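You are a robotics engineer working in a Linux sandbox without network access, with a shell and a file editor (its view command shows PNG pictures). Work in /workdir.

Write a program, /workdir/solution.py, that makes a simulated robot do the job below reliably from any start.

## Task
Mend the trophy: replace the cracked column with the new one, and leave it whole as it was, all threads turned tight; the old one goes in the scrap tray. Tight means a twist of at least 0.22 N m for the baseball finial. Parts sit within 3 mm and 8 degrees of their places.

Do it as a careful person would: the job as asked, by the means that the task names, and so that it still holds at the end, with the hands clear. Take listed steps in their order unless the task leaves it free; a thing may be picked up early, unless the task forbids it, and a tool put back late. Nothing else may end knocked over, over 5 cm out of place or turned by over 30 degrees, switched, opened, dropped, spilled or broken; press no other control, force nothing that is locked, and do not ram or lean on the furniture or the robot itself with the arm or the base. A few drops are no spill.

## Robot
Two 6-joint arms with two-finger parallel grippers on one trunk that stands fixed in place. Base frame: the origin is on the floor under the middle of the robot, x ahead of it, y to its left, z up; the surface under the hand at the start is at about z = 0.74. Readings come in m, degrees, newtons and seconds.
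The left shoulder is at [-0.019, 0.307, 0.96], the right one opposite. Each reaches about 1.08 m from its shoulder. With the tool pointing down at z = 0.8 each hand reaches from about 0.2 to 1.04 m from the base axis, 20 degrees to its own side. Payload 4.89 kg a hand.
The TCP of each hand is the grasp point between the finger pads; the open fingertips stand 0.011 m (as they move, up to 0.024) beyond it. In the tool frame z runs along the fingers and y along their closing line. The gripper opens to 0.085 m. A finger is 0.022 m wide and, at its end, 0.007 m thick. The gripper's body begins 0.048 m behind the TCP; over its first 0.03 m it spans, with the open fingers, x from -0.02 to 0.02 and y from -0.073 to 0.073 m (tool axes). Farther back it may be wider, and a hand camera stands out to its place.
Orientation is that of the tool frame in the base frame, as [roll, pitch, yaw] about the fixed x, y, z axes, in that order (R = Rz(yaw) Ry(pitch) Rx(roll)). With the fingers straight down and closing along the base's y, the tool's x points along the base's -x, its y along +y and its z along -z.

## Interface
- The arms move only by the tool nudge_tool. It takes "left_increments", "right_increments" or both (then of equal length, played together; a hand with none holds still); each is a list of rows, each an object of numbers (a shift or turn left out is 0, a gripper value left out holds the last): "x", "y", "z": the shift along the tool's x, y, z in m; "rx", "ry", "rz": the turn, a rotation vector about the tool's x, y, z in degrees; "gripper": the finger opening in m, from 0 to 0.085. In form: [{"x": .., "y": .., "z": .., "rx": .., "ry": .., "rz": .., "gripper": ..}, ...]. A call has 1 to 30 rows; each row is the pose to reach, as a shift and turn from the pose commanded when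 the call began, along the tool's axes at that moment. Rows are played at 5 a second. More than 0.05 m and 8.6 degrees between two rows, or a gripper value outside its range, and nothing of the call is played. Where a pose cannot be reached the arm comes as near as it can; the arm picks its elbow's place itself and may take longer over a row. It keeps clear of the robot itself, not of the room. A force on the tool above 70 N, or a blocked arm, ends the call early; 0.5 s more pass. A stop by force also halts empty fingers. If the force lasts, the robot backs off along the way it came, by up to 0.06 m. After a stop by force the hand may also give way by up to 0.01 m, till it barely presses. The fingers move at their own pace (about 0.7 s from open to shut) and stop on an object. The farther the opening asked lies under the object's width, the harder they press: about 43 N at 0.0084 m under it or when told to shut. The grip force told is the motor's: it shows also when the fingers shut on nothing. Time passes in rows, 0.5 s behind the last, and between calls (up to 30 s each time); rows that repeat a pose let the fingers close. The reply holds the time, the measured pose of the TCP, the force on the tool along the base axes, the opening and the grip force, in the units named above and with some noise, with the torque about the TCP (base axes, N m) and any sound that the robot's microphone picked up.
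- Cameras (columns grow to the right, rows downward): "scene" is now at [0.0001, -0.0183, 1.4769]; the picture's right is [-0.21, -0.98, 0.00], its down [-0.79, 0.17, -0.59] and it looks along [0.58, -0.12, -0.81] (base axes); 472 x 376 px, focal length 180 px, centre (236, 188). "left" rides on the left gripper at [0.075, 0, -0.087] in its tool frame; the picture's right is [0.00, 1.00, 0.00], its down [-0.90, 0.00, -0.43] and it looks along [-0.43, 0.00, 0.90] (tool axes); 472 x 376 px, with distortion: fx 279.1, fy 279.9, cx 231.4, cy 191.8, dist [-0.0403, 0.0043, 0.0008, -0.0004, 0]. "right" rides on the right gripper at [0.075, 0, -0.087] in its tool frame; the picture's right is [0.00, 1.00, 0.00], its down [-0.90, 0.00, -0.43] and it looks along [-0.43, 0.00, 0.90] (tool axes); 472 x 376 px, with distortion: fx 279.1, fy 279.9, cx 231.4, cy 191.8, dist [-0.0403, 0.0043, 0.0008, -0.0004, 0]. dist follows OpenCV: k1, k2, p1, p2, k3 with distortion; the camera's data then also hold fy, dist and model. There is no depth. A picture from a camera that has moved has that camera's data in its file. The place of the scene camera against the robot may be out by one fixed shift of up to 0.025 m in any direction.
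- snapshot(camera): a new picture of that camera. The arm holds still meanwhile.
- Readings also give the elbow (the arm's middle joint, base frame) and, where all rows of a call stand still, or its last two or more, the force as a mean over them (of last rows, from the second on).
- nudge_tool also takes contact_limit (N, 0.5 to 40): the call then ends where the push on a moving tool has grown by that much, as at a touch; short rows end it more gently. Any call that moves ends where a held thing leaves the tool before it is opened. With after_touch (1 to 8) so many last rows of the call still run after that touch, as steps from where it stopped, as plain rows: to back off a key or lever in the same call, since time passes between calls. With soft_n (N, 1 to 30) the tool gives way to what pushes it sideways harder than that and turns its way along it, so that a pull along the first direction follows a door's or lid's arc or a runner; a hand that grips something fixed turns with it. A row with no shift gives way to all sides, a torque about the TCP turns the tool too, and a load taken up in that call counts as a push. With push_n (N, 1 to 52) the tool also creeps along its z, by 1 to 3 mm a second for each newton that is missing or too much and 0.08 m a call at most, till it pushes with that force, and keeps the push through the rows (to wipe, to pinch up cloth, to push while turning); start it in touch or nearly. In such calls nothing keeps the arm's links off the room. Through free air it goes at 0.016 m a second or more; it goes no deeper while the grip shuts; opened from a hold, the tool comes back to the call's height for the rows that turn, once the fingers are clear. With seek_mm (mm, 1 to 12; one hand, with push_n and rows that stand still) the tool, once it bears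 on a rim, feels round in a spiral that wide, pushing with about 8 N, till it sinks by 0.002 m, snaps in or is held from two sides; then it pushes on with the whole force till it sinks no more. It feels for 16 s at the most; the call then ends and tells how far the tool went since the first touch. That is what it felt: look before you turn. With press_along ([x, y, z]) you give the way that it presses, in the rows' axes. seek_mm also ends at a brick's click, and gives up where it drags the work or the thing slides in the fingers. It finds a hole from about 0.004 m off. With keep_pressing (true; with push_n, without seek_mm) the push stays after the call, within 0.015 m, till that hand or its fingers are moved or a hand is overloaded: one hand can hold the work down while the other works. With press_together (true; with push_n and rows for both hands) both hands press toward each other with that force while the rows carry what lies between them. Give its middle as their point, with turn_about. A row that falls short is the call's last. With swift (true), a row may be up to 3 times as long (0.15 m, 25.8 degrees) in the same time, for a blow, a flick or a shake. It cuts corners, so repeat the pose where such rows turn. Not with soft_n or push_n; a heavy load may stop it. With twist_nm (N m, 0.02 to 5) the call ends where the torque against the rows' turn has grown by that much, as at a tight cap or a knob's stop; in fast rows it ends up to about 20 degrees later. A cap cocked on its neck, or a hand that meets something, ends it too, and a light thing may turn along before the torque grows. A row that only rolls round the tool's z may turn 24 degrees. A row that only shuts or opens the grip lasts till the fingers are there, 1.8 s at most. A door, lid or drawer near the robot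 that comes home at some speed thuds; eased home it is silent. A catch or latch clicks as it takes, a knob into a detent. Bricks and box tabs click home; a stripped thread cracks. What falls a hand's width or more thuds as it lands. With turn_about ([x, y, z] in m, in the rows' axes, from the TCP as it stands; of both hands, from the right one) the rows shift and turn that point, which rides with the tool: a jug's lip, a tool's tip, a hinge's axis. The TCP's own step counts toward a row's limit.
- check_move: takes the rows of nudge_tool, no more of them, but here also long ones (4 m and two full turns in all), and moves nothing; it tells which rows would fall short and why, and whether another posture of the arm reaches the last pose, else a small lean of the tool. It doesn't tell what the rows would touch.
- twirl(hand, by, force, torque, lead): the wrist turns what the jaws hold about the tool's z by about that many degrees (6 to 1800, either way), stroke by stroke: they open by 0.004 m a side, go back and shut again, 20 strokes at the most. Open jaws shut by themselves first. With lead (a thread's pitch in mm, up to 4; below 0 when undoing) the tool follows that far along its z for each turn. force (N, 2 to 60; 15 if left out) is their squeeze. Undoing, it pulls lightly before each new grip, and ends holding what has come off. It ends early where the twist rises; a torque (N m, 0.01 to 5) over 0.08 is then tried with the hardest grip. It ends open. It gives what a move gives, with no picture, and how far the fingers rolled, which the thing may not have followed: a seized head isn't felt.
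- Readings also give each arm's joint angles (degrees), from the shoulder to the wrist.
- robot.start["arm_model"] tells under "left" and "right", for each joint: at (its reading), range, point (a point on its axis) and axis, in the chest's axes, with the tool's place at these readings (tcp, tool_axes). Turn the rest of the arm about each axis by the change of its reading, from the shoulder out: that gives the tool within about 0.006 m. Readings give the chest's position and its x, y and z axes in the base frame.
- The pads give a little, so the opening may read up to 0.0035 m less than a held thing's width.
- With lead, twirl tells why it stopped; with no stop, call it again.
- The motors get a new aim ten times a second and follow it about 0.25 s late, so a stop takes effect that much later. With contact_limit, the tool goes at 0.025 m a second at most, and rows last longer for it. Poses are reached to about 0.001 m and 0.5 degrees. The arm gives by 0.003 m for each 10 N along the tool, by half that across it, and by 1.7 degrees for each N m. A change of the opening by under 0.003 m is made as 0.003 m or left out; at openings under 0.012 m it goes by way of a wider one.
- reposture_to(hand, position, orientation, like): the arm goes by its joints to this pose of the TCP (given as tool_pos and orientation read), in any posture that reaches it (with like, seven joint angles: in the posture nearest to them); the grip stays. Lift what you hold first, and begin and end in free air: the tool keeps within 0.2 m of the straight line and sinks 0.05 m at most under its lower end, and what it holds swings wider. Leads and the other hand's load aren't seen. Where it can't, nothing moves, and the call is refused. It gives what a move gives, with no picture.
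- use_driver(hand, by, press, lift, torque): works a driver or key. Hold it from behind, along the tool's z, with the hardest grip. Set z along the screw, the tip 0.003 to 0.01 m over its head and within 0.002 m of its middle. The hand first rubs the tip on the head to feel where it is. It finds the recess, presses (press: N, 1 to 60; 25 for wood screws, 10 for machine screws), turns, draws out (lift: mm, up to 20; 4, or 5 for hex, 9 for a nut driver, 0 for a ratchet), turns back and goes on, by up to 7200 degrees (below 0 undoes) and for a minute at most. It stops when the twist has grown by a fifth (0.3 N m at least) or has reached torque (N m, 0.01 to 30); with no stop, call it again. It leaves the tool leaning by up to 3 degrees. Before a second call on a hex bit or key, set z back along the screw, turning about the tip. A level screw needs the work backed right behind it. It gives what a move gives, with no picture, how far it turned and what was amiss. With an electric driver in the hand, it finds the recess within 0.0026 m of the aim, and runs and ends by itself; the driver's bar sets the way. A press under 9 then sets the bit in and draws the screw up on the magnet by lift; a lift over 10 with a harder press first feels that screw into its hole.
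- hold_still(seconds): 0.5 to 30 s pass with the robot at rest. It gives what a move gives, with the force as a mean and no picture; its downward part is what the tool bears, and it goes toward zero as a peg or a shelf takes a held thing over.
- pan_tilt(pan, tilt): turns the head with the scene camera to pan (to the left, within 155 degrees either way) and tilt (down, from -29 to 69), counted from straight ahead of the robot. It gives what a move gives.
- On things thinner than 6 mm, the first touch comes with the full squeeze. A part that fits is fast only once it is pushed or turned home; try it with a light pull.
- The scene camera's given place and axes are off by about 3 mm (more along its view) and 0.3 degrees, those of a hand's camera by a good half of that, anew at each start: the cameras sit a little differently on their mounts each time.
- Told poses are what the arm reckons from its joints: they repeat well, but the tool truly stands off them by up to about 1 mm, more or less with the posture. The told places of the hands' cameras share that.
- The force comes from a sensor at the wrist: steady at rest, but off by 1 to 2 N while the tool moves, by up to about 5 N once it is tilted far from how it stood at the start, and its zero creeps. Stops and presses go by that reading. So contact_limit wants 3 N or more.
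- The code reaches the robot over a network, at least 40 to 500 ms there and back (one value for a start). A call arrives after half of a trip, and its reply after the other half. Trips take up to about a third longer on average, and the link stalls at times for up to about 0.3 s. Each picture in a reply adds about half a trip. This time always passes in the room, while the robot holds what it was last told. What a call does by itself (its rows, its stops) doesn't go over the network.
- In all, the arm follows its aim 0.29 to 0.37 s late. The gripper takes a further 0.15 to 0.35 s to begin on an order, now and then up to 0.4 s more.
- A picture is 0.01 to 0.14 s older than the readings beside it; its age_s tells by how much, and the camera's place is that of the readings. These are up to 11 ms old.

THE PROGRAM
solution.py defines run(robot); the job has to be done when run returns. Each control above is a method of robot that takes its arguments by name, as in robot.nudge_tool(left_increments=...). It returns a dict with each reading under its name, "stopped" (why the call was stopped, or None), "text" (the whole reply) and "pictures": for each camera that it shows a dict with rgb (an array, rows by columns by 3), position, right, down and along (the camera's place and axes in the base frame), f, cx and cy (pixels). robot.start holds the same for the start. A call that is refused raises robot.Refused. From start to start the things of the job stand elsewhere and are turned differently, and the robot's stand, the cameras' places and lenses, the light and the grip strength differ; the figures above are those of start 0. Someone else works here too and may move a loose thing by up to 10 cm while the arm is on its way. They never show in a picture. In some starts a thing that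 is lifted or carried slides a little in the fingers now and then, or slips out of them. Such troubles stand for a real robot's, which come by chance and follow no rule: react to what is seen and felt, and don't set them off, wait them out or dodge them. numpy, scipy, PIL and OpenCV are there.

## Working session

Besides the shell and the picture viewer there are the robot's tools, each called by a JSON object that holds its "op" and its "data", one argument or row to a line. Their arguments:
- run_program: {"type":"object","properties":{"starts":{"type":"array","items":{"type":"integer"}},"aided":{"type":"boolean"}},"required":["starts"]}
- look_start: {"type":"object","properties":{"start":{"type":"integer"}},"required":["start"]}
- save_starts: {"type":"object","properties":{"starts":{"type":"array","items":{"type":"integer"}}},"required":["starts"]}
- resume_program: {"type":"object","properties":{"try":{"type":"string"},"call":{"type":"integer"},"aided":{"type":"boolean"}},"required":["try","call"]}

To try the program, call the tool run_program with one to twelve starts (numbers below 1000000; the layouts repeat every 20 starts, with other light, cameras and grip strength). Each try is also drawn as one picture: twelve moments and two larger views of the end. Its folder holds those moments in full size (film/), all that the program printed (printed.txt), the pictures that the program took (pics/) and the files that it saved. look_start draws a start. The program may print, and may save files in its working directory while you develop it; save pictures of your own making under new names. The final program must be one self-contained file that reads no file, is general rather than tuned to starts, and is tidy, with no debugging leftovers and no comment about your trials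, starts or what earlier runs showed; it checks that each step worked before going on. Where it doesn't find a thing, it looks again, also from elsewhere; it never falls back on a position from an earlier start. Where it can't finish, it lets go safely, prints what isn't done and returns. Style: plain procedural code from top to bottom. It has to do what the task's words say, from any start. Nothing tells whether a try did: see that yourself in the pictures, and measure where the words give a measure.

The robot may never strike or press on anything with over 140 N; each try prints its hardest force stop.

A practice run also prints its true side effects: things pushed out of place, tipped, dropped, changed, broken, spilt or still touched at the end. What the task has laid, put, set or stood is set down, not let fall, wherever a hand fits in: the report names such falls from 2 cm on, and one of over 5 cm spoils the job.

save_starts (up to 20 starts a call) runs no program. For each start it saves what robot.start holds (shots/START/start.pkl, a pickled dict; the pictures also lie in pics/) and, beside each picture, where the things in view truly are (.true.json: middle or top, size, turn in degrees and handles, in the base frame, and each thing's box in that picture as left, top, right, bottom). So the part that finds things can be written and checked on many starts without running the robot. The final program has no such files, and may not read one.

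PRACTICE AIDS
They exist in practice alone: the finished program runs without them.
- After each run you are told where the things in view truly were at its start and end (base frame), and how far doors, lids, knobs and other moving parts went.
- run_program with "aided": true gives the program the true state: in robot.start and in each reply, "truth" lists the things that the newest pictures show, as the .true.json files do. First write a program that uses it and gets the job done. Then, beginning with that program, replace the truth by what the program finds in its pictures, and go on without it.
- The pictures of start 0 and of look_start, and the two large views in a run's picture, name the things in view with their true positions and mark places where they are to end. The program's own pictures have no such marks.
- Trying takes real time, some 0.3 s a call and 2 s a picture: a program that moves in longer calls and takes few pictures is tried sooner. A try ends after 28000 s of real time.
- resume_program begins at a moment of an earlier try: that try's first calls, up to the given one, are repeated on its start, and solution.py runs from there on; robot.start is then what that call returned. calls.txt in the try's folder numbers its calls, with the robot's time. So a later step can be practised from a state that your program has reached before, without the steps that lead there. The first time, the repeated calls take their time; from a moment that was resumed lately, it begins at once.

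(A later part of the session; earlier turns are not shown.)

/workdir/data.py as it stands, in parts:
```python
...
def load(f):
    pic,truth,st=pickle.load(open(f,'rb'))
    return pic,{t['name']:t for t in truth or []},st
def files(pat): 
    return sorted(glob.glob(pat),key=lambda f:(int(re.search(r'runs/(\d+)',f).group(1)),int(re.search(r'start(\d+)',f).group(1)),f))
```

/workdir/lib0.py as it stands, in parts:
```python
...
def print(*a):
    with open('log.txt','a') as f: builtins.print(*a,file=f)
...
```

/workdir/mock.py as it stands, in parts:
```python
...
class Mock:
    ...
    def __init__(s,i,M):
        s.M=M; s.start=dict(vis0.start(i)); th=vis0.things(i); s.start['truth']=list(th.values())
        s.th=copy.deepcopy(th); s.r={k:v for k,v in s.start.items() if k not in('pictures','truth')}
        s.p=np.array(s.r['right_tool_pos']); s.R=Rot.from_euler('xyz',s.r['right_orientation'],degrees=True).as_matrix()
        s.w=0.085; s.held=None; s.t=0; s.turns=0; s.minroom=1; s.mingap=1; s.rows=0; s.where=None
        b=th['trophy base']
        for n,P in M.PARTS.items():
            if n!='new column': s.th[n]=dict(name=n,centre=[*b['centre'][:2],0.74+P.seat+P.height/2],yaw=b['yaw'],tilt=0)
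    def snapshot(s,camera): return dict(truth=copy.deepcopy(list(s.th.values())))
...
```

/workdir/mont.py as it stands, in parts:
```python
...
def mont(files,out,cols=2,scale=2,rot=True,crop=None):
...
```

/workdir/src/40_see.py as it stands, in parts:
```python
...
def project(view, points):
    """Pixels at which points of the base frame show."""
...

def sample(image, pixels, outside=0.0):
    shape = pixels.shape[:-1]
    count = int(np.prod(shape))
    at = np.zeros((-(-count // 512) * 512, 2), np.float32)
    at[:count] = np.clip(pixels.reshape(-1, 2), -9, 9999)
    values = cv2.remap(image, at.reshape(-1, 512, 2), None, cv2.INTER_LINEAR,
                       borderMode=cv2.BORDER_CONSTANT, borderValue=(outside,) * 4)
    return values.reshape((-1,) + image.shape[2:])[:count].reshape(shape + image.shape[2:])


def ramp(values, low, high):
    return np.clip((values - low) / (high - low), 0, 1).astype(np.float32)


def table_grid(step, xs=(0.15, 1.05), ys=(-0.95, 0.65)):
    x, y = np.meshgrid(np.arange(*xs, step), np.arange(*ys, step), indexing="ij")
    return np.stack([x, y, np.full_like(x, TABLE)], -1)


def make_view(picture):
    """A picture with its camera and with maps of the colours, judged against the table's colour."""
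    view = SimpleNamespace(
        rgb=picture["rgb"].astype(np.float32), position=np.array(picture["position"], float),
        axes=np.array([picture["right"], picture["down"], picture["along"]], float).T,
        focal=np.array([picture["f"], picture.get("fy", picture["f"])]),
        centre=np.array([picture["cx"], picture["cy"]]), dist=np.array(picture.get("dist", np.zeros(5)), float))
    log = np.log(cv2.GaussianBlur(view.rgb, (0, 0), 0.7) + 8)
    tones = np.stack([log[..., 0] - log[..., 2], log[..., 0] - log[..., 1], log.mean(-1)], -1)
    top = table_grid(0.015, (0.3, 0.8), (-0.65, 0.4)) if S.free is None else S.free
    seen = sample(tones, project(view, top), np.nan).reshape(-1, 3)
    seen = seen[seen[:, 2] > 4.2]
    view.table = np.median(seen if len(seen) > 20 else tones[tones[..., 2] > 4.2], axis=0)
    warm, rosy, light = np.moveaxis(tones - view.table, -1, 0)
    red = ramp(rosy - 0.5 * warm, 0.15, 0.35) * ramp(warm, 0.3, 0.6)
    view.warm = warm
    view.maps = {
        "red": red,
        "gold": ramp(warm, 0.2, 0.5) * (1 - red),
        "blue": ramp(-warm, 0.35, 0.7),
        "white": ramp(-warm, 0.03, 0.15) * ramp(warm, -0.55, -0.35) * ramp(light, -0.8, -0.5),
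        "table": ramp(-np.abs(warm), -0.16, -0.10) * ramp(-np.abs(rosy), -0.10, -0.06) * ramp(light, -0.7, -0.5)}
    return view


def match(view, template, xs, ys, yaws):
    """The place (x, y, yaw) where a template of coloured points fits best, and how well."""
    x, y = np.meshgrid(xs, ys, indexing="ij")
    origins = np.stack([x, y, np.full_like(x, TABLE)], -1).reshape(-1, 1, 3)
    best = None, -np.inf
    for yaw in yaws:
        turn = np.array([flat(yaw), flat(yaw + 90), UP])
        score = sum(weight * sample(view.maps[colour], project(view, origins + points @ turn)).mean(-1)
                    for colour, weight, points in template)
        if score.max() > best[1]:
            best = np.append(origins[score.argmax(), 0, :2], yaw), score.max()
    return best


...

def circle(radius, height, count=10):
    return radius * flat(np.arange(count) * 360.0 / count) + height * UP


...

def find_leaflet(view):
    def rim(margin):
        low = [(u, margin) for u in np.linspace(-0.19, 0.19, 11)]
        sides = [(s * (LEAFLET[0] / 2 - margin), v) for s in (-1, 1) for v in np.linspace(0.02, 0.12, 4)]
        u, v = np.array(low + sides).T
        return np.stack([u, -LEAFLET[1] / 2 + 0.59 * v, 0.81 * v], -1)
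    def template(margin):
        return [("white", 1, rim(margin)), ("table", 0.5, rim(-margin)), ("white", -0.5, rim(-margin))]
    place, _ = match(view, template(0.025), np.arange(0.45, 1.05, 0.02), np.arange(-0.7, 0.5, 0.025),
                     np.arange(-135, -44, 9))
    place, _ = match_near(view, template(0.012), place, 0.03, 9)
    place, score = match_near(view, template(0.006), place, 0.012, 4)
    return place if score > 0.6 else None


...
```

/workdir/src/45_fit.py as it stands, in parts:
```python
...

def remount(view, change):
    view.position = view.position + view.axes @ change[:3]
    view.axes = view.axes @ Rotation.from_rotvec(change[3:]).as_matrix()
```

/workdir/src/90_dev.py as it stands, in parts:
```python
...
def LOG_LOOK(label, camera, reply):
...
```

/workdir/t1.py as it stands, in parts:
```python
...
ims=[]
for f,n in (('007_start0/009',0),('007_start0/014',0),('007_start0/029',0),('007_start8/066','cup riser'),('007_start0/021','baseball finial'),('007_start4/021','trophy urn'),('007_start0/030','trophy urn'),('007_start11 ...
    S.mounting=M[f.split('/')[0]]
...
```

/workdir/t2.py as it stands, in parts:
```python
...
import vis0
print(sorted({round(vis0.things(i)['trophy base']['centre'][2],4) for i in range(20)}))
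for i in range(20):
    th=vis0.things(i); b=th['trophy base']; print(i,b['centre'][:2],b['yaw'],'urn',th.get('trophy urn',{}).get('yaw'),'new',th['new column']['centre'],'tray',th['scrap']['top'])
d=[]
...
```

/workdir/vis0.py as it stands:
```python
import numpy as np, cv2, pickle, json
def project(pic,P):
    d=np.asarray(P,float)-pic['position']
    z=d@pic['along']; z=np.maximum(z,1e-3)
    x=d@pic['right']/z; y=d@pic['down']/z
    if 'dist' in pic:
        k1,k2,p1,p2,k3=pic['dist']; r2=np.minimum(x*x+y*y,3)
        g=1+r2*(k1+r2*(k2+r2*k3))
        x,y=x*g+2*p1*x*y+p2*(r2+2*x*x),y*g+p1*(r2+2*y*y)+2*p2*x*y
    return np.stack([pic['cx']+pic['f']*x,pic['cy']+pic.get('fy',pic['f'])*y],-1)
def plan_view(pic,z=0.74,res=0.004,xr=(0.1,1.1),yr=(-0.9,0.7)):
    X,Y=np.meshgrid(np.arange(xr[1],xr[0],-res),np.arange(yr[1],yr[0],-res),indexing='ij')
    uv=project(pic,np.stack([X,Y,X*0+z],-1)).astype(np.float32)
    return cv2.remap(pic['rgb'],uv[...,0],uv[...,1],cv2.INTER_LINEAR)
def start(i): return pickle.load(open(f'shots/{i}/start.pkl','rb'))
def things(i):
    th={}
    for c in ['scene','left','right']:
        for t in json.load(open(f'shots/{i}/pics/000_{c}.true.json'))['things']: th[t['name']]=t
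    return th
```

```bash
cd /workdir; mkdir -p old/src_v1 && cp src/*.py old/src_v1/ && cp vlib.py mock.py old/src_v1/
cat > src/10_head.py <<'E'
"""Mends the trophy: takes it apart down to the cracked column, scraps that, and builds it up on the new one."""
from itertools import product
from types import SimpleNamespace

import cv2
import numpy as np
from scipy.spatial.transform import Rotation

TABLE = 0.74
UP = np.array([0.0, 0.0, 1.0])
ROD_TOP = 0.219
PITCH = 0.00125
BASE = np.array([0.13, 0.09, 0.032])
TRAY = np.array([0.14, 0.17, 0.03])
TRAY_FLOOR = 0.004
LEAFLET = np.array([0.42, 0.193, 0.265])

OLD, NEW, RING, DISC, RISER, URN, FINIAL = (
    "cracked column", "new column", "column ring", "marble disc", "cup riser", "urn", "finial")

# What is known of the robot and the table as the job goes on.
S = SimpleNamespace()


class Trouble(Exception):
    """A step did not work."""


# ---------------------------------------------------------------- the parts

def wrap(angle, period=360.0):
    return (angle + period / 2) % period - period / 2


def flat(heading):
    a = np.radians(heading)
    return np.stack([np.cos(a), np.sin(a), 0 * a], -1)


def unit(v):
    return v / np.maximum(np.linalg.norm(v, axis=-1, keepdims=True), 1e-9)


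def turned(yaw):
    return np.column_stack([flat(yaw), flat(yaw + 90), UP])


def bearing(v):
    return np.degrees(np.arctan2(v[..., 1], v[..., 0]))


def circle(radius, height, count=10):
    return radius * flat(np.arange(count) * 360.0 / count) + height * UP


def rectangle(length, width, height, count=5):
    t = np.linspace(-1, 1, count)
    sides = [(t, 0 * t + s) for s in (-1, 1)] + [(0 * t + s, t) for s in (-1, 1)]
    return np.vstack([np.stack([u * length / 2, v * width / 2, 0 * t + height], -1) for u, v in sides])


def lathe(colour, outline, seat=0, waist=0, hold=0, lean=0.0):
    """A round solid from its outline (radius, height), going up from the foot; lengths are given in mm.
    seat is the height of its foot in the trophy, waist the height at which it is widest. In the usual
    grip the fingers lean by lean and their lowest corner is at the height hold."""
    outline = np.array(outline, float) / 1000
    outline = np.vstack([[0, outline[0, 1]], outline, [0, outline[-1, 1]]])
    step = np.diff(outline, axis=0)
    normal = unit(step[:, ::-1] * [1, -1])
    bend = np.degrees(np.arccos(np.clip((normal[1:] * normal[:-1]).sum(1), -1, 1)))
    rings, walls = [], []
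    for i, (radius, height) in enumerate(outline[1:-1]):
        count = max(int(radius / 0.0004), 16)
        drawn = not 0.5 < bend[i] < 40  # sharp corners show as lines, and so do bands on a straight wall
        rings += [(radius, height, *normal[i], *normal[i + 1], drawn, 360.0 * k / count) for k in range(count)]
    for start, along, out in zip(outline, step, normal):
        count = int(np.linalg.norm(along) / 0.0025 + 0.7) if abs(out[0]) > 0.05 else 0
        walls += [(*(start + along * (k + 0.5) / count), *out, side) for k in range(count) for side in (-1, 1)]
    heights = np.linspace(outline[0, 1], outline[-1, 1], 100)
    radii = np.interp(np.clip(heights, heights[0] + 1e-6, heights[-1] - 1e-6), outline[:, 1], outline[:, 0])
    return SimpleNamespace(
        colour=colour, outline=outline, rings=np.array(rings).T, walls=np.array(walls).T, heights=heights,
        radii=radii, height=heights[-1], width=2 * radii.max(), two_faced=np.abs(radii - radii[::-1]).max() < 0.001,
        seat=seat / 1000, waist=waist / 1000, hold=hold / 1000, lean=lean)


COLUMN = lathe("blue", [(6.4, 0), (20, 0), (20.9, 1), (20.9, 3.9), (20.9, 8.1), (20.9, 61.9), (20.9, 66.1),
                        (20.9, 69), (20, 70), (6.4, 70)], seat=37, waist=35, hold=35, lean=35.0)
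BALL = [(17.6 * np.sin(a), 30.7 - 17.6 * np.cos(a)) for a in np.radians(np.linspace(28, 172, 12))]
SHAPES = {
    OLD: COLUMN,
    NEW: COLUMN,
    RING: lathe("gold", [(6.4, 0), (20, 0), (23.3, 0.6), (24.8, 2), (24.8, 10), (23.3, 11.4), (20, 12), (6.4, 12)],
                seat=107, waist=6, hold=2, lean=35.0),
    DISC: lathe("white", [(6.4, 0), (27.3, 0), (28.9, 1.5), (28.9, 12.5), (27.3, 14), (6.4, 14)],
                seat=119, waist=7, hold=2, lean=35.0),
    RISER: lathe("gold", [(6.4, 0), (19.8, 0), (19.8, 9), (10.8, 14), (10.8, 22.5), (14.9, 24), (14.9, 26), (6.4, 26)],
                 seat=133, waist=6, hold=2, lean=35.0),
    URN: lathe("gold", [(6.4, 0), (15, 0), (14.5, 2), (12, 5.5), (18.5, 11), (24.7, 21), (28.3, 38), (20, 43.6),
                        (12, 47.2), (9, 48), (6.4, 48)], seat=159, waist=36, hold=21),
    FINIAL: lathe("gold", [(3, 0), (12.9, 0), (12.9, 9), (8.2, 12.3)] + BALL, seat=207, waist=30.7, hold=11),
    "cup": lathe("gold", [(25.9, 32), (25.9, 34), (22.5, 37)]),
    "rod": lathe(None, [(2.9, 37), (2.9, 196), (2.9, 217.6), (1.9, 218.6)]),
}
# Points along the middle of the urn's two handles.
HANDLES = np.array([(side * r, 0, z) for side in (-1, 1) for r, z in
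                    [(31, 34.5), (36, 35), (41, 33), (43, 29), (42.5, 24), (39, 19), (33, 15.5), (27, 14)]]) / 1000


def body(name, foot, axes=np.eye(3)):
    """A part somewhere: the middle of its underside, and its axes. The marble base has no round shape."""
    return SimpleNamespace(name=name, shape=SHAPES.get(name), foot=np.array(foot, float), axes=axes)


def middle(thing):
    return thing.foot + thing.axes[:, 2] * thing.shape.height / 2


def tilt(thing):
    return np.degrees(np.arccos(np.clip(thing.axes[2, 2], -1, 1)))


def underside(thing):
    """The height of a part's lowest point."""
    radii, heights = thing.shape.outline.T
    return thing.foot[2] + (heights * thing.axes[2, 2] - radii * np.hypot(*thing.axes[:2, 2])).min()


def seat(name):
    return np.array([*S.trophy[:2], TABLE + SHAPES[name].seat])


def trophy_bodies():
    axes = turned(S.trophy[2])
    return [body("base", seat("rod"), axes)] + [body(name, seat(name), axes) for name in ["cup", "rod"] + S.stack]
E
cat > src/20_kin.py <<'E'


# ---------------------------------------------------------------- the arm and the room it needs

FINGERS_DOWN = np.diag([-1.0, 1.0, -1.0])


def frame(pose):
    """Position and tool axes of a pose (x, y, z, heading, lean, bank). The fingers point down and lean
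    toward the heading, with the camera behind them; bank tips their closing line out of the level."""
    pose = np.asarray(pose, float)
    angles = pose[..., [3, 5, 4]].reshape(-1, 3) * [1, 1, -1]
    axes = Rotation.from_euler("ZXY", angles, degrees=True).as_matrix() @ FINGERS_DOWN
    return pose[..., :3], axes.reshape(pose.shape[:-1] + (3, 3))


def pose_of(position, axes):
    heading, bank, lean = Rotation.from_matrix(axes @ FINGERS_DOWN).as_euler("ZXY", degrees=True).T
    return np.concatenate([position, np.stack([heading, -lean, bank], -1)], -1)


def finger_reach(width):
    """How far the fingertips stand beyond the TCP at an opening."""
    return np.sqrt(0.0571 ** 2 - (width / 2 - 0.0049) ** 2) - 0.032


def measure_arm(start):
    model = start["arm_model"]["right"]
    p = np.array(model["point"]) + start["chest position"]
    tcp = np.array(model["tcp"]) + start["chest position"]
    n = np.array(model["axis"][1])
    return SimpleNamespace(
        base=p[0], upper=np.linalg.norm(np.cross(p[3] - p[1], n)), fore=np.linalg.norm(np.cross(p[4] - p[3], n)),
        side=(p[5] - p[0]) @ n, wrist=abs((p[6] - p[5]) @ model["axis"][5]), tool=abs((tcp - p[5]) @ model["axis"][6]))


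def arm_at(poses):
    """For each pose: room left to the arm's own limits (m), the wrist's roll, and points of the arm."""
    arm = S.arm
    p, axes = frame(poses)
    hand = p - arm.tool * axes[..., 2]
    out = hand - arm.base
    radius = np.maximum(np.hypot(out[..., 0], out[..., 1]), arm.side + 1e-6)
    swing = bearing(out) - np.degrees(np.arcsin(arm.side / radius))
    ahead, side = flat(swing), flat(swing + 90)
    link = unit(np.cross(axes[..., 2], side))
    roll = np.degrees(np.arctan2(-(link * axes[..., 1]).sum(-1), -(link * axes[..., 0]).sum(-1)))
    wrist = hand - arm.wrist * link - arm.side * side
    reach = np.linalg.norm(wrist - arm.base, axis=-1)
    forward = ((wrist - arm.base) * ahead).sum(-1)
    rise = np.arctan2(wrist[..., 2] - arm.base[2], forward)
    rise = rise + np.arccos(np.clip((arm.upper ** 2 + reach ** 2 - arm.fore ** 2) / (2 * arm.upper * reach), -1, 1))
    elbow = arm.base + arm.upper * (ahead * np.cos(rise)[..., None] + UP * np.sin(rise)[..., None])
    shoulder = arm.base + arm.side * side
    camera = p + axes @ np.array([0.08, 0.0, -0.1])
    room = np.min([reach - 0.195, arm.upper + arm.fore - 0.04 - reach, forward - 0.14,
                   np.linalg.norm(hand - shoulder, axis=-1) - 0.24,
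                   np.linalg.norm(camera - shoulder, axis=-1) - 0.25], axis=0)
    points = np.stack([hand, hand - arm.wrist * link, wrist, wrist + 0.25 * (elbow - wrist)], -2)
    return room, -roll, points


def hand_spheres(opening):
    """Spheres (x, y, z, radius) in the tool frame that cover the gripper and its camera."""
    tip, half = finger_reach(opening), opening / 2
    side = [(x, half + 0.0035, tip - back, 0.0055) for x in (-0.007, 0.007) for back in (0.004, 0.013)]
    side += [(0, half + 0.006, tip - 0.026, 0.013), (0, half + 0.010, tip - 0.050, 0.020),
             (0, half / 2 + 0.032, -0.070, 0.022)]
    behind = [(0, 0, -0.07, 0.028), (0, 0, -0.11, 0.04), (0, 0, -0.15, 0.045), (0, 0, -0.195, 0.05),
              (0.08, 0, -0.098, 0.028), (0.045, 0, -0.12, 0.025)]
    return np.array(side + [(x, -y, z, r) for x, y, z, r in side] + behind)


def load_spheres():
    """The same for the part in the hand."""
    thing = S.held
    points = [circle(radius, height, 8) for radius in (0.004, thing.shape.width / 2 - 0.005)
              for height in (0.006, thing.shape.height - 0.006)]
    points = thing.foot + np.vstack(points + [HANDLES] * (thing.name == URN)) @ thing.axes.T
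    return np.column_stack([points, np.full(len(points), 0.006)])


def solid_distance(*gaps):
    """Distance to a solid, from the distances beyond its faces."""
    gaps = np.array(gaps)
    return np.linalg.norm(np.maximum(gaps, 0), axis=0) + np.minimum(gaps.max(0), 0)


def box_gaps(points, place, size):
    """Distances beyond the sides and the top of a box that stands on the table at (x, y, yaw)."""
    local = (points - [place[0], place[1], TABLE]) @ turned(place[2])
    return np.abs(local[..., 0]) - size[0] / 2, np.abs(local[..., 1]) - size[1] / 2, local[..., 2] - size[2]


def body_distance(points, thing):
    if thing.shape is None:
        return solid_distance(*box_gaps(points, S.trophy, BASE))
    local = (points - thing.foot) @ thing.axes
    radius = HANDLES[:, 0].max() + 0.003 if thing.name == URN else thing.shape.width / 2
    return solid_distance(np.hypot(local[..., 0], local[..., 1]) - radius,
                          np.abs(local[..., 2] - thing.shape.height / 2) - thing.shape.height / 2)


def distance(points, ignore=()):
    """Distance from points to the nearest of the table and the things known on it."""
    things = list(S.loose.values()) + ([] if S.trophy is None or "trophy" in ignore else trophy_bodies())
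    gaps = [body_distance(points, thing) for thing in things if thing.name not in ignore]
    gaps.append(points[..., 2] - TABLE + ("table" in ignore))
    if S.leaflet is not None:
        back = flat(S.leaflet[2] + 90)
        foot = np.append(S.leaflet[:2], TABLE) - LEAFLET[1] / 2 * back
        gaps.append(np.maximum(solid_distance(*box_gaps(points, S.leaflet, LEAFLET)),
                               (points - foot) @ unit(UP - 1.9 * back)))
    if S.tray is not None and "tray" not in ignore:
        along, across, above = box_gaps(points, S.tray, TRAY)
        gaps.append(solid_distance(np.abs(np.maximum(along, across) + 0.004) - 0.004, above))
    return np.min(gaps, axis=0)


def clearance(poses, opening, ignore=(), loaded=False):
    """For each pose: the least gap between the arm, with its load, and the things around it."""
    p, axes = frame(poses)
    spheres = np.vstack([hand_spheres(opening)] + ([load_spheres()] if loaded else []))
    points = p[..., None, :] + np.einsum("...ij,kj->...ki", axes, spheres[:, :3])
    gap = (distance(points, ignore) - spheres[:, 3]).min(-1)
    return np.minimum(gap, (distance(arm_at(poses)[2]) - 0.068).min(-1))
E
python3 - <<'E'
import re
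s=open('/workdir/src/40_see.py').read()
i=s.index('def make_view'); j=s.index('def match(')
s=s[:i]+'''def remount(view, change):
    view.position = view.position + view.axes @ change[:3]
    view.axes = view.axes @ Rotation.from_rotvec(change[3:]).as_matrix()


def camera_of(picture):
    axes = np.array([picture["right"], picture["down"], picture["along"]], float).T
    return np.array(picture["position"], float), axes


def make_view(picture, camera):
    """A picture with its camera, and with maps of the colours as judged against the table's colour."""
    position, axes = camera_of(picture)
    view = SimpleNamespace(
        position=position, axes=axes, focal=np.array([picture["f"], picture.get("fy", picture["f"])]),
        centre=np.array([picture["cx"], picture["cy"]]), dist=np.array(picture.get("dist", np.zeros(5)), float),
        size=np.array(picture["rgb"].shape[1::-1]), tool=None)
    if camera == "right":
        tool_axes = axes @ S.camera[1].T
        view.tool, view.opening = (position - tool_axes @ S.camera[0], tool_axes), S.reply["right_gripper_width"]
        remount(view, S.mounting)
    blurred = cv2.GaussianBlur(picture["rgb"].astype(np.float32), (0, 0), 0.8)
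    r, g, b = np.moveaxis(blurred, -1, 0)
    view.smooth = np.dstack([blurred.mean(-1), 0.8 * (r - b), r - g])
    r, g, b = np.moveaxis(np.log(blurred + 8), -1, 0)
    tones = np.dstack([r - b, r - g, (r + g + b) / 3])
    if camera not in S.table_tone:
        top = table_grid(0.015, (0.3, 0.8), (-0.65, 0.4)) if S.free is None else S.free
        seen = sample(tones, project(view, top)).reshape(-1, 3)
        S.table_tone[camera] = np.median(seen[seen[:, 2] > 0.9 * np.percentile(seen[:, 2], 90)], axis=0)
    warm, rosy, light = np.moveaxis(tones - S.table_tone[camera], -1, 0)
    red = ramp(rosy - 0.5 * warm, 0.15, 0.35) * ramp(warm, 0.3, 0.6)
    view.maps = {
        "red": red,
        "gold": ramp(warm, 0.2, 0.5) * (1 - red),
        "blue": ramp(-warm, 0.35, 0.7),
        "white": ramp(-warm, 0.03, 0.15) * ramp(warm, -0.55, -0.35) * ramp(light, -0.8, -0.5),
        "table": ramp(-np.abs(warm), -0.16, -0.10) * ramp(-np.abs(rosy), -0.10, -0.06) * ramp(light, -0.7, -0.5)}
    return view


def look(camera="right"):
    reply = S.robot.snapshot(camera=camera)
    LOG_LOOK(camera, reply)
    return make_view(reply["pictures"][camera], camera)


'''+s[j:]
i=s.index('def circle('); j=s.index('def find_leaflet')
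s=s[:i]+s[j:]
s=s.replace('''        turn = np.array([flat(yaw), flat(yaw + 90), UP])
        score = sum(weight * sample(view.maps[colour], project(view, origins + points @ turn)).mean(-1)''','''        score = sum(weight * sample(view.maps[colour], project(view, origins + points @ turned(yaw).T)).mean(-1)''')
s=s.replace('''def sample(image, pixels, outside=0.0):''','def sample(image, pixels):').replace('''cv2.INTER_LINEAR,
                       borderMode=cv2.BORDER_CONSTANT, borderValue=(outside,) * 4)''','cv2.INTER_LINEAR)')
open('/workdir/src/40_see.py','w').write(s)
E
cat > t3.py <<'E'
import numpy as np,data,cv2,glob,vis0
# does the table's tone stay the same over the pictures of a start?
exec(''.join(open(f'old/src_v1/{n}.py').read() for n in ('10_head','20_kin','30_move','40_see')))
for s in (0,2,4,5,8,9,11):
    out=[]
    for f in data.files(f'runs/007_start{s}/*_right_*.pkl'):
        pic,T,st=data.load(f); S.free=st['free']; v=make_view(pic); out.append(v.table)
    v=make_view(vis0.start(s)['pictures']['right'])
    out=np.array(out); print(s,v.table.round(2),np.percentile(out,[5,50,95],axis=0).round(2).T.tolist())
E
python3 t3.py
```

```text
0 [0.38 0.16 4.79] [[0.36, 0.38, 0.4], [0.15, 0.16, 0.17], [4.62, 4.8, 4.9]]
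2 [0.25 0.13 4.79] [[0.23, 0.25, 0.31], [0.12, 0.13, 0.16], [4.58, 4.78, 4.9]]
4 [0.35 0.13 5.11] [[0.28, 0.35, 0.43], [0.11, 0.13, 0.16], [4.81, 5.01, 5.12]]
5 [0.35 0.16 4.95] [[0.32, 0.36, 0.39], [0.14, 0.16, 0.17], [4.85, 4.97, 5.07]]
8 [0.42 0.19 4.83] [[0.38, 0.44, 0.47], [0.18, 0.2, 0.21], [4.64, 4.82, 4.94]]
9 [0.34 0.13 4.8 ] [[0.32, 0.33, 0.36], [0.12, 0.13, 0.14], [4.69, 4.77, 4.82]]
11 [0.22 0.08 4.81] [[0.18, 0.21, 0.26], [0.07, 0.08, 0.1], [4.67, 4.86, 4.96]]
```

```bash
cd /workdir; cat > src/45_fit.py <<'E'


# ---------------------------------------------------------------- fitting the parts' shapes to pictures

def lathe_lines(shape, eye):
    """Points on the outline and creases of a round solid seen from a point of its own frame:
    places, tangents, outward directions and whether they are on the outline."""
    far = np.hypot(eye[0], eye[1])
    r, z, nr1, nz1, nr2, nz2, drawn, angle = shape.rings
    toward = far * np.cos(np.radians(angle - bearing(eye))) - r
    faces1, faces2 = nr1 * toward + nz1 * (eye[2] - z) > 0, nr2 * toward + nz2 * (eye[2] - z) > 0
    keep = (faces1 != faces2) | (faces1 & (drawn > 0))
    out = flat(angle)
    rings = [r[:, None] * out + z[:, None] * UP, flat(angle + 90),
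             (nr1 + nr2)[:, None] * out + (nz1 + nz2)[:, None] * UP, (faces1 != faces2) & (r > 0.007)]
    r, z, nr, nz, side = shape.walls
    cosine = (r - nz * (eye[2] - z) / nr) / max(far, 1e-6)
    out = flat(bearing(eye) + side * np.degrees(np.arccos(np.clip(cosine, -1, 1))))
    walls = [r[:, None] * out + z[:, None] * UP, nr[:, None] * UP - nz[:, None] * out,
             nr[:, None] * out + nz[:, None] * UP, r > 0]
    return [np.concatenate([a[keep], b[np.abs(cosine) < 1]]) for a, b in zip(rings, walls)]


def base_lines(eye):
    """The same for the marble base: the edges of its top."""
    points = rectangle(*BASE, 22)
    out = np.repeat([[0, -1, 0], [0, 1, 0], [-1, 0, 0], [1, 0, 0]], 22, axis=0).astype(float)
    return points, np.cross(UP, out), out + UP, ((eye - points) * out).sum(1) < 0


def covered(points, eye, bodies, margin=-0.0005):
    """Which points lie behind one of the bodies, grown by a margin."""
    ray = unit(eye - points)
    hidden = np.zeros(len(points), bool)
    for thing in bodies:
        shape = thing.shape
        heights, size = ([0, BASE[2]], 0.08) if shape is None else (shape.heights, shape.radii.max())
        size = np.hypot(size, np.ptp(heights) / 2) + margin
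        start, way = (points - thing.foot) @ thing.axes, ray @ thing.axes
        centre = np.mean(heights) * UP - start
        nearest = (centre * way).sum(1)
        near = (centre ** 2).sum(1) - nearest ** 2 < size ** 2
        along = nearest[near, None] + np.linspace(-size, size, 36)
        x, y, z = np.moveaxis(start[near, None] + along[..., None] * way[near, None], -1, 0)
        if shape is None:
            inside = (np.abs(x) < BASE[0] / 2 + margin) & (np.abs(y) < BASE[1] / 2 + margin)
        else:
            inside = np.hypot(x, y) < np.interp(z, heights, shape.radii) + margin
        hidden[near] |= (inside & (z > heights[0]) & (z < heights[-1] + margin) & (along > 0.001)).any(1)
    return hidden


def shown(view, points, bodies=(), margin=-0.0005):
    """Which points are in the picture and hidden neither by bodies nor by the fingers."""
    seen = (np.abs(project(view, points) / view.size - 0.5) < 0.49).all(-1)
    seen &= (points - view.position) @ view.axes[:, 2] > 0.03
    if view.tool is not None:
        eye, local = [(p - view.tool[0]) @ view.tool[1] for p in (view.position, points)]
        tip = finger_reach(view.opening)
        for x in (0.011, 0.0, -0.011):
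            share = (x - eye[0]) / np.minimum(local[:, 0] - eye[0], -1e-6)
            cross = eye + share[:, None] * (local - eye)
            inward = np.abs(cross[:, 1]) - view.opening / 2
            seen &= ~((share < 1) & (cross[:, 2] < tip + 0.001) & (inward > 0.0005)
                      & (inward < 0.009 + 0.6 * (tip - cross[:, 2])))
    seen[seen] = ~covered(points[seen], view.position, bodies, margin)
    return seen


def lines(view, bodies, others):
    """The bodies' lines that a picture should show: places, one pixel's step across them,
    and for each point of an outline the body's number (else -1)."""
    found = []
    for number, thing in enumerate(bodies):
        eye = (view.position - thing.foot) @ thing.axes
        points, tangents, outward, outline = base_lines(eye) if thing.shape is None else lathe_lines(thing.shape, eye)
        across = unit(np.cross(tangents, points - eye))
        across *= np.sign((across * outward).sum(1, keepdims=True) + 1e-12)
        found.append(np.column_stack([thing.foot + points @ thing.axes.T, across @ thing.axes.T,
                                      np.where(outline, number, -1)]))
    found = np.vstack(found)
    found = found[shown(view, found[:, :3], [*bodies, *others])]
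    scale = (found[:, :3] - view.position) @ view.axes[:, 2] / view.focal[0]
    return found[:, :3], found[:, 3:6] * scale[:, None], found[:, 6].astype(int)


def edges(view, points, across, reach):
    """For each point: how far (px) across its line the strongest edge lies, and its strength (0 to 1)."""
    steps = np.arange(-reach - 0.75, reach + 0.76, 0.25)
    colours = sample(view.smooth, project(view, points[:, None] + steps[:, None] * across[:, None]))
    slope = np.linalg.norm(colours[:, 4:] - colours[:, :-4], axis=-1)
    peaks = np.where((slope[:, 1:-1] >= slope[:, 2:]) & (slope[:, 1:-1] > slope[:, :-2]), slope[:, 1:-1], 0)
    steps = steps[3:-3]
    best = (peaks * (1 - 0.6 * (steps / reach) ** 2)).argmax(1)
    rows = np.arange(len(points))
    before, peak, after = slope[rows, best], peaks[rows, best], slope[rows, best + 2]
    fine = np.clip(0.125 * (after - before) / np.maximum(2 * peak - before - after, 1e-6), -0.15, 0.15)
    return steps[best] + fine, ramp(peak / (colours[rows, best + 3, 0] + 30), 0.012, 0.05)


def move_bodies(bodies, shift, turn=(0, 0, 0), pivot=0.0):
    matrix = Rotation.from_rotvec(turn).as_matrix()
    return [body(thing.name, pivot + matrix @ (thing.foot - pivot) + shift, matrix @ thing.axes) for thing in bodies]


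def agreement(view, bodies, others, shifts=np.zeros((1, 3)), blur=0.0):
    """For each shift of the bodies: the contrast across their lines, how much of their own colour
    lies just inside their outline, and how much just outside (each 0 to 1)."""
    points, across, owner = lines(view, bodies, others)
    pick = slice(None, None, len(points) // 200 + 1)
    points, across, owner = points[pick], across[pick], owner[pick]
    colours = np.array([thing.shape.colour if thing.shape else "white" for thing in bodies] + [None])[owner]
    if len(points) < 10 or not colours.any():
        return np.zeros((3, len(shifts)))
    across = across * max(2.0, blur / np.linalg.norm(across, axis=1).mean())
    inner, outer = [project(view, shifts[:, None] + points + side * across) for side in (-1, 1)]
    first, second = sample(view.smooth, inner), sample(view.smooth, outer)
    contrast = ramp(np.linalg.norm(first - second, axis=-1) / (first[..., 0] + 30), 0.02, 0.2)
    within, beyond = [np.hstack([sample(view.maps[c], side[:, colours == c]) for c in set(colours) - {None}])
                      for side in (inner, outer)]
    return np.array([contrast.mean(1), within.mean(1), beyond.mean(1)])


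def slide(views, bodies, others, radius, plane=np.eye(3)[:2]):
    """The bodies, shifted within a plane to where they agree best with the pictures, and how well."""
    count = 2 * int(min(radius / 0.0015, 10)) + 1
    shifts = np.array(list(product(np.linspace(-radius, radius, count), repeat=2))) @ plane
    scores = np.mean([[1, 1, -1] @ agreement(view, bodies, others, shifts, 1.3 * radius / count) for view in views], 0)
    best = (scores - 0.05 * (shifts ** 2).sum(1) / radius ** 2).argmax()
    return move_bodies(bodies, shifts[best]), scores[best]


def fit(views, bodies, others, play, axes=np.eye(3), camera_play=np.zeros(6)):
    """Moves bodies as one until their lines lie on the edges in the pictures. play tells how freely they may
    shift along and turn about the axes. With camera_play the hand camera's mounting is corrected too.
    Gives the bodies and the share of their lines that was found."""
    stiffness = (np.r_[play, camera_play] + 1e-7) ** -2
    pivot = np.mean([thing.foot if thing.shape is None else middle(thing) for thing in bodies], axis=0)
    total, share = np.zeros(12), 0.0
    for reach in (4, 3, 2.5, 2, 1.5, 1.5):
        normal, pull, hits = np.diag(stiffness), -total * stiffness, []
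        for view in views:
            points, across, _ = lines(view, bodies, others)
            if len(points) < 10:
                continue
            miss, strength = edges(view, points, across, reach)
            rate = across / (across ** 2).sum(1, keepdims=True)
            jacobian = np.column_stack([rate @ axes, np.cross(points - pivot, rate) @ axes, -rate @ view.axes,
                                        -np.cross(points - view.position, rate) @ view.axes])
            weight = strength * np.maximum(1 - (miss / (reach + 0.2)) ** 2, 0) ** 2
            normal += jacobian.T @ (jacobian * weight[:, None])
            pull += jacobian.T @ (miss * weight)
            hits.append(strength * (np.abs(miss) < 1.0))
        if not hits:
            return bodies, 0.0
        step = np.linalg.solve(normal, pull)
        total, share = total + step, np.concatenate(hits).mean()
        bodies, pivot = move_bodies(bodies, axes @ step[:3], axes @ step[3:6], pivot), pivot + axes @ step[:3]
        if np.any(camera_play):
            S.mounting = S.mounting + step[6:]
            for view in views:
                remount(view, step[6:])
    return bodies, share
E
cat > vlib.py <<'E'
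import numpy as np,cv2,data,mont,pickle,glob,sys,re,vis0,os,time
exec(''.join(open(f'/workdir/src/{n}.py').read() for n in ('10_head','20_kin','40_see','45_fit','50_find') if os.path.exists(f'/workdir/src/{n}.py')))
def LOG(*a): pass
TN={'trophy urn':URN,'baseball finial':FINIAL}
def nm(n): return TN.get(n,n)
MOUNT=pickle.load(open('/workdir/ba.pkl','rb'))[1]
S.free=None; S.mounting=np.zeros(6); S.table_tone={}; S.held=None; S.loose={}; S.stack=[]; S.leaflet=S.tray=S.trophy=None
S.camera=(np.array([0.075,0,-0.087]),Rotation.from_euler('zxy',[90,0,-25.46],degrees=True).as_matrix())
_cur=[None]
def tbody(T,name):
    t=T[name]; return body(name,np.array(t['centre'])-SHAPES[name].height/2*UP,turned(t['yaw']))
def getview(f,mount=True):
    """loads a picture of runs 007-010 and sets S to the true state"""
    pic,T,st=data.load(f); T={nm(k):v for k,v in T.items()}
    run=f.split('/')[-2]; cam='right' if '_right_' in f else 'scene'
    S.free=st['free']; S.reply=st['reply']
    if _cur[0]!=run:
        _cur[0]=run; S.table_tone={}
        s0=vis0.start(int(run.split('start')[1])%20)
        p=s0['pictures']['right']; P,A=camera_of(p); R=Rotation.from_euler('xyz',s0['right_orientation'],degrees=True).as_matrix()
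        S.camera=(R.T@(P-s0['right_tool_pos']),R.T@A)
    if mount: S.mounting=MOUNT.get(run,np.zeros(6)).copy()
    v=make_view(pic,cam); v.T=T; v.st=st; v.f=f; v.rgb=pic['rgb']; v.label=re.search(r'\d+_([a-z_A-Z]+?)_(right|scene|left)',f.split('/')[-1]).group(1)
    S.stack=[nm(n) for n in st['stack']]; S.tray,S.leaflet=st['tray'],st['leaflet']
    S.trophy=np.array([*T['trophy base']['centre'][:2],T['trophy base']['yaw']]) if 'trophy base' in T else st['trophy']
    S.loose={nm(n):body(nm(n),[p[0],p[1],TABLE],turned(p[2])) for n,p in st['loose'].items()}
    S.held=None; v.held=nm(st['held']) if st['held'] else None
    if v.held and v.held in T and v.tool is not None:
        b=tbody(T,v.held); S.held=body(v.held,v.tool[1].T@(b.foot-v.tool[0]),v.tool[1].T@b.axes)
    return v
def draw(v,bodies,others=(),col=(0,255,0),text=None,pad=8):
    p,a,o=lines(v,bodies,others)
    if len(p)==0: return np.zeros((460,460,3),np.uint8)
    px=project(v,p); lo,hi=px.min(0),px.max(0); c=(lo+hi)/2; h=(hi-lo).max()/2+pad
    k=460/(2*h); M=np.array([[-k,0,230+k*c[0]],[0,-k,230+k*c[1]]])
    im=cv2.warpAffine(np.ascontiguousarray(v.rgb[...,::-1]).astype(np.uint8),M,(460,460),flags=cv2.INTER_CUBIC)
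    for q,oo in zip(px@M[:,:2].T+M[:,2],o): cv2.circle(im,(int(round(q[0])),int(round(q[1]))),1,col if oo>=0 else (255,255,0),-1)
    cv2.putText(im,v.f.split('/')[-2][4:]+'/'+v.f.split('/')[-1][:14]+' '+(text or ''),(3,12),0,0.45,(255,255,255),1)
    return im
E
cat > t4.py <<'E'
exec(open('vlib.py').read())
rng=np.random.default_rng(0)
def setT(b): S.trophy=np.r_[b[0].foot[:2],bearing(b[0].axes[:,0])]
for run in sorted(glob.glob('runs/007_start*')+glob.glob('runs/009_start*')):
    fs=data.files(run+'/*_ball_right*.pkl')
    if len(fs)<4: print(run,len(fs)); continue
    S.mounting=np.zeros(6); vs=[getview(f,False) for f in fs[:5]]
    true=S.trophy.copy(); t0=time.time()
    S.trophy=true+np.r_[rng.uniform(-.03,.03,2),rng.uniform(-20,20)]
    S.loose={}
    b,sc=slide(vs[:1],trophy_bodies()[1:],[],0.04)
    b,sc2=slide(vs[:1],b,[],0.008)
    b,sh=fit(vs[:1],b,[],[.005,.005,0,0,0,0]); S.trophy[:2]=b[0].foot[:2]
    e1=(S.trophy-true)[:2]*1000
    b,sh2=fit(vs,trophy_bodies()[1:],[],[.005,.005,0,0,0,0],camera_play=[.002]*3+[.002]*3)
    b,sh2=fit(vs,b,[],[.005,.005,0,0,0,0],camera_play=[.002]*3+[.002]*3); S.trophy[:2]=b[0].foot[:2]
    yaws=np.arange(0,180,2.); B=trophy_bodies()
    sc3=[np.mean([[1,1,-1]@agreement(v,[body('base',B[0].foot,turned(y))],B[1:]) for v in vs]) for y in yaws]
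    S.trophy[2]=yaws[np.argmax(sc3)]
    b,sh3=fit(vs,trophy_bodies(),[],[.005,.005,0,0,0,.05],camera_play=[.001]*3+[.001]*3); setT(b)
    print(run[5:],len(vs),'first',e1.round(1),round(sc,2),round(sc2,2),round(sh,2),'| final',((S.trophy-true)[:2]*1000).round(1),round(wrap(S.trophy[2]-true[2],180),1),round(sh3,2),'yaw sc',round(max(sc3),2),round(np.median(sc3),2),'| mount',(S.mounting[:3]*1000).round(1),np.degrees(S.mounting[3:]).round(2),((S.mounting-MOUNT[run[5:]])[:3]*1000).round(1) if run[5:] in MOUNT else '',round(time.time()-t0,1))
E
python3 t4.py
```

```text
007_start0 5 first [-0.4 -0. ] 1.23 1.32 0.69 | final [-0.3  0.7] 0.4 0.74 yaw sc 1.57 0.42 | mount [0.6 0.5 1.7] [ 0.05 -0.01  0.07] [0.1 0.3 0.5] 2.8
007_start1 5 first [-0.4 -2.1] 1.42 1.34 0.72 | final [ 0.6 -0.4] -0.2 0.76 yaw sc 1.68 0.37 | mount [ 0.2  0.8 -1.5] [-0.23  0.09 -0.02] [-0.3 -0.2  0. ] 2.7
007_start10 5 first [-1.2  0.8] 1.28 1.33 0.78 | final [-1.   0.2] 0.1 0.78 yaw sc 1.6 0.42 | mount [-0.7 -0.3 -1.8] [-0.14  0.01  0.03] [ 0.1 -0.1  0.2] 2.7
007_start11 5 first [ 0.6 -0.2] 1.18 1.28 0.83 | final [0.7 0.3] 0.4 0.81 yaw sc 1.49 0.38 | mount [ 0.5  0.6 -2.3] [-0.02  0.03  0.04] [ 0.4 -0.1  0.1] 2.7
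007_start2 5 first [-0.5  1.9] 1.08 1.24 0.68 | final [-0.8  0.2] 0.0 0.74 yaw sc 1.6 0.43 | mount [-2.2  0.5 -4.2] [ 0.13  0.15 -0.03] [ 0.2 -0.2 -0.4] 2.8
007_start3 5 first [-1.8 -0.7] 1.32 1.32 0.8 | final [-0.8  0.3] -0.2 0.79 yaw sc 1.55 0.45 | mount [ 0.1  1.1 -0.9] [-0.03  0.06  0.09] [ 0.2 -0.5 -0.2] 2.6
007_start4 5 first [1.8 1.8] 1.23 1.27 0.71 | final [0.3 0.1] -0.4 0.75 yaw sc 1.4 0.34 | mount [-1.3 -0.8 -3.2] [ 0.02 -0.06  0.02] [ 0.3 -0.2 -0.3] 2.6
007_start5 5 first [ 0.9 -1.2] 1.35 1.29 0.74 | final [ 0.7 -0.3] 0.0 0.78 yaw sc 1.52 0.4 | mount [ 0.9  0.3 -4.2] [-0.13  0.04 -0.03] [-0.5 -0.2 -0.2] 2.7
007_start6 5 first [-1.6  1.1] 1.31 1.3 0.65 | final [-0.8 -0. ] -0.4 0.71 yaw sc 1.6 0.38 | mount [-1.8 -0.2 -0.3] [-0.1   0.07  0.02] [ 0.3 -0.6 -0.5] 2.8
007_start7 5 first [-1.7  1.5] 1.11 1.32 0.7 | final [-0.2 -0.3] 0.2 0.74 yaw sc 1.51 0.39 | mount [-1.2 -0.   1.7] [-0.26 -0.1  -0.09] [ 0.1 -0.4  0.4] 2.7
007_start8 5 first [ 0.1 -0.9] 1.3 1.4 0.81 | final [ 0.6 -0.5] 0.1 0.81 yaw sc 1.63 0.42 | mount [ 0.2 -0.3 -0.4] [-0.21 -0.04  0.  ] [-0.1  0.1  0.3] 2.7
007_start9 5 first [-0.2 -2.6] 1.28 1.37 0.8 | final [-0.4 -1.3] 1.6 0.56 yaw sc 1.03 0.42 | mount [1.3 0.1 2.8] [ 0.06  0.03 -0.02] [-1.  -0.1  0.7] 2.7
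009_start12 5 first [-0.8  0.7] 1.31 1.27 0.74 | final [-0.8 -0.9] 0.1 0.79 yaw sc 1.52 0.41 | mount [-1.5  0.6 -2. ] [ 0.08 -0.    0.01]  2.8
009_start13 5 first [-1.3  1.7] 1.34 1.34 0.76 | final [-1.3 -0. ] 0.3 0.77 yaw sc 1.59 0.38 | mount [-1.  -0.9  0.2] [-0.08 -0.08 -0.02]  2.7
009_start14 5 first [-1.4  0.5] 1.31 1.36 0.79 | final [-0.5  0.3] -0.6 0.82 yaw sc 1.64 0.42 | mount [-0.1  0.1  1.2] [-0.09 -0.05 -0.02]  2.7
009_start15 5 first [0.8 2.4] 1.18 1.35 0.82 | final [0.8 1.1] -0.0 0.8 yaw sc 1.55 0.39 | mount [-0.2 -1.   1.4] [-0.07 -0.2  -0.08]  2.7
009_start16 5 first [1.6 0.4] 1.3 1.31 0.78 | final [0.  1.2] 0.1 0.8 yaw sc 1.61 0.42 | mount [-0.1 -1.5 -3.5] [-0.21  0.24  0.11]  2.7
009_start17 5 first [ 0.8 -1. ] 1.39 1.33 0.81 | final [-0.1 -0.9] -0.4 0.8 yaw sc 1.61 0.4 | mount [-0.3 -0.  -2.5] [0.04 0.15 0.08]  2.7
009_start18 5 first [-0.8 -0.8] 1.37 1.31 0.73 | final [-0.2 -1.2] 0.5 0.77 yaw sc 1.64 0.42 | mount [-1.6  1.1 -1.6] [0.05 0.2  0.1 ]  2.8
009_start19 5 first [0.8 1.5] 1.2 1.35 0.78 | final [0.8 0.6] 0.3 0.79 yaw sc 1.54 0.41 | mount [-0.1 -0.1 -1.9] [-0.11 -0.14 -0.06]  2.5
009_start27 5 first [-3.3  0.4] 1.23 1.31 0.79 | final [-1.7  0.5] -0.4 0.58 yaw sc 1.43 0.42 | mount [-0.9  1.5 -0.3] [-0.01  0.27  0.12]  2.6
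009_start47 5 first [-1.8 -1.9] 1.22 1.27 0.71 | final [-0.8  0.3] 0.3 0.73 yaw sc 1.21 0.41 | mount [0.9 0.5 0.1] [-0.09  0.27  0.13]  2.5
009_start67 5 first [-0.8 -0.6] 1.3 1.32 0.78 | final [-0.6 -0.7] 0.1 0.78 yaw sc 1.54 0.39 | mount [-0.1 -0.4  0.5] [-0.11  0.04  0.02]  2.5
009_start7 5 first [-1.4  1.5] 1.23 1.33 0.67 | final [-0.1 -0.3] 0.1 0.73 yaw sc 1.53 0.4 | mount [-0.9 -0.2  1.5] [-0.32 -0.13 -0.06]  2.5
```

```bash
cd /workdir; cat > t5.py <<'E'
exec(open('vlib.py').read())
ims=[]
for run in ('runs/007_start9','runs/009_start27','runs/009_start47'):
    for f in data.files(run+'/*_ball_right*.pkl')[:5]:
        v=getview(f); print(f,S.trophy); ims.append(draw(v,trophy_bodies()))
mont.mont(ims,'my/a.png',5,0.8,False)
E
python3 t5.py; grep -h "base" runs/007_start9/log.txt | cut -c1-200 | head
```

```text
runs/007_start9/003_ball_right_none.pkl [ 5.18e-01 -1.05e-01 -1.13e+02]
runs/007_start9/004_ball_right_none.pkl [ 5.18e-01 -1.05e-01 -1.13e+02]
runs/007_start9/005_ball_right_none.pkl [ 5.18e-01 -1.05e-01 -1.13e+02]
runs/007_start9/006_ball_right_none.pkl [ 5.18e-01 -1.05e-01 -1.13e+02]
runs/007_start9/007_ball_right_none.pkl [ 5.18e-01 -1.05e-01 -1.13e+02]
runs/009_start27/001_ball_right_none.pkl [  0.348  -0.324 -52.   ]
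runs/009_start27/002_ball_right_none.pkl [  0.348  -0.324 -52.   ]
runs/009_start27/003_ball_right_none.pkl [  0.348  -0.324 -52.   ]
runs/009_start27/004_ball_right_none.pkl [  0.348  -0.324 -52.   ]
runs/009_start27/005_ball_right_none.pkl [  0.348  -0.324 -52.   ]
runs/009_start47/001_ball_right_none.pkl [  0.35   -0.321 -55.   ]
runs/009_start47/002_ball_right_none.pkl [  0.35   -0.321 -55.   ]
runs/009_start47/003_ball_right_none.pkl [  0.35   -0.321 -55.   ]
runs/009_start47/004_ball_right_none.pkl [  0.35   -0.321 -55.   ]
runs/009_start47/005_ball_right_none.pkl [  0.35   -0.321 -55.   ]
      = base [0.518, -0.105, 0.849] y-113.0 t0; new column [0.335, -0.24, 0.775] y63.0 t0; column ring [0.518, -0.105, 0.853] y-113.0 t0; disc [0.518, -0.105, 0.866] y-113.0 t0; riser [0.518, -0.105, 
width baseball finial 0.0335
width baseball finial 0.0347
width baseball finial 0.0341
width baseball finial 0.0341
width baseball finial 0.0347
width baseball finial 0.0341
width baseball finial 0.0335
LOOK 009_off_right_baseball-finial
grip baseball finial [0.8, -0.1, 34.4] tilt 0
```

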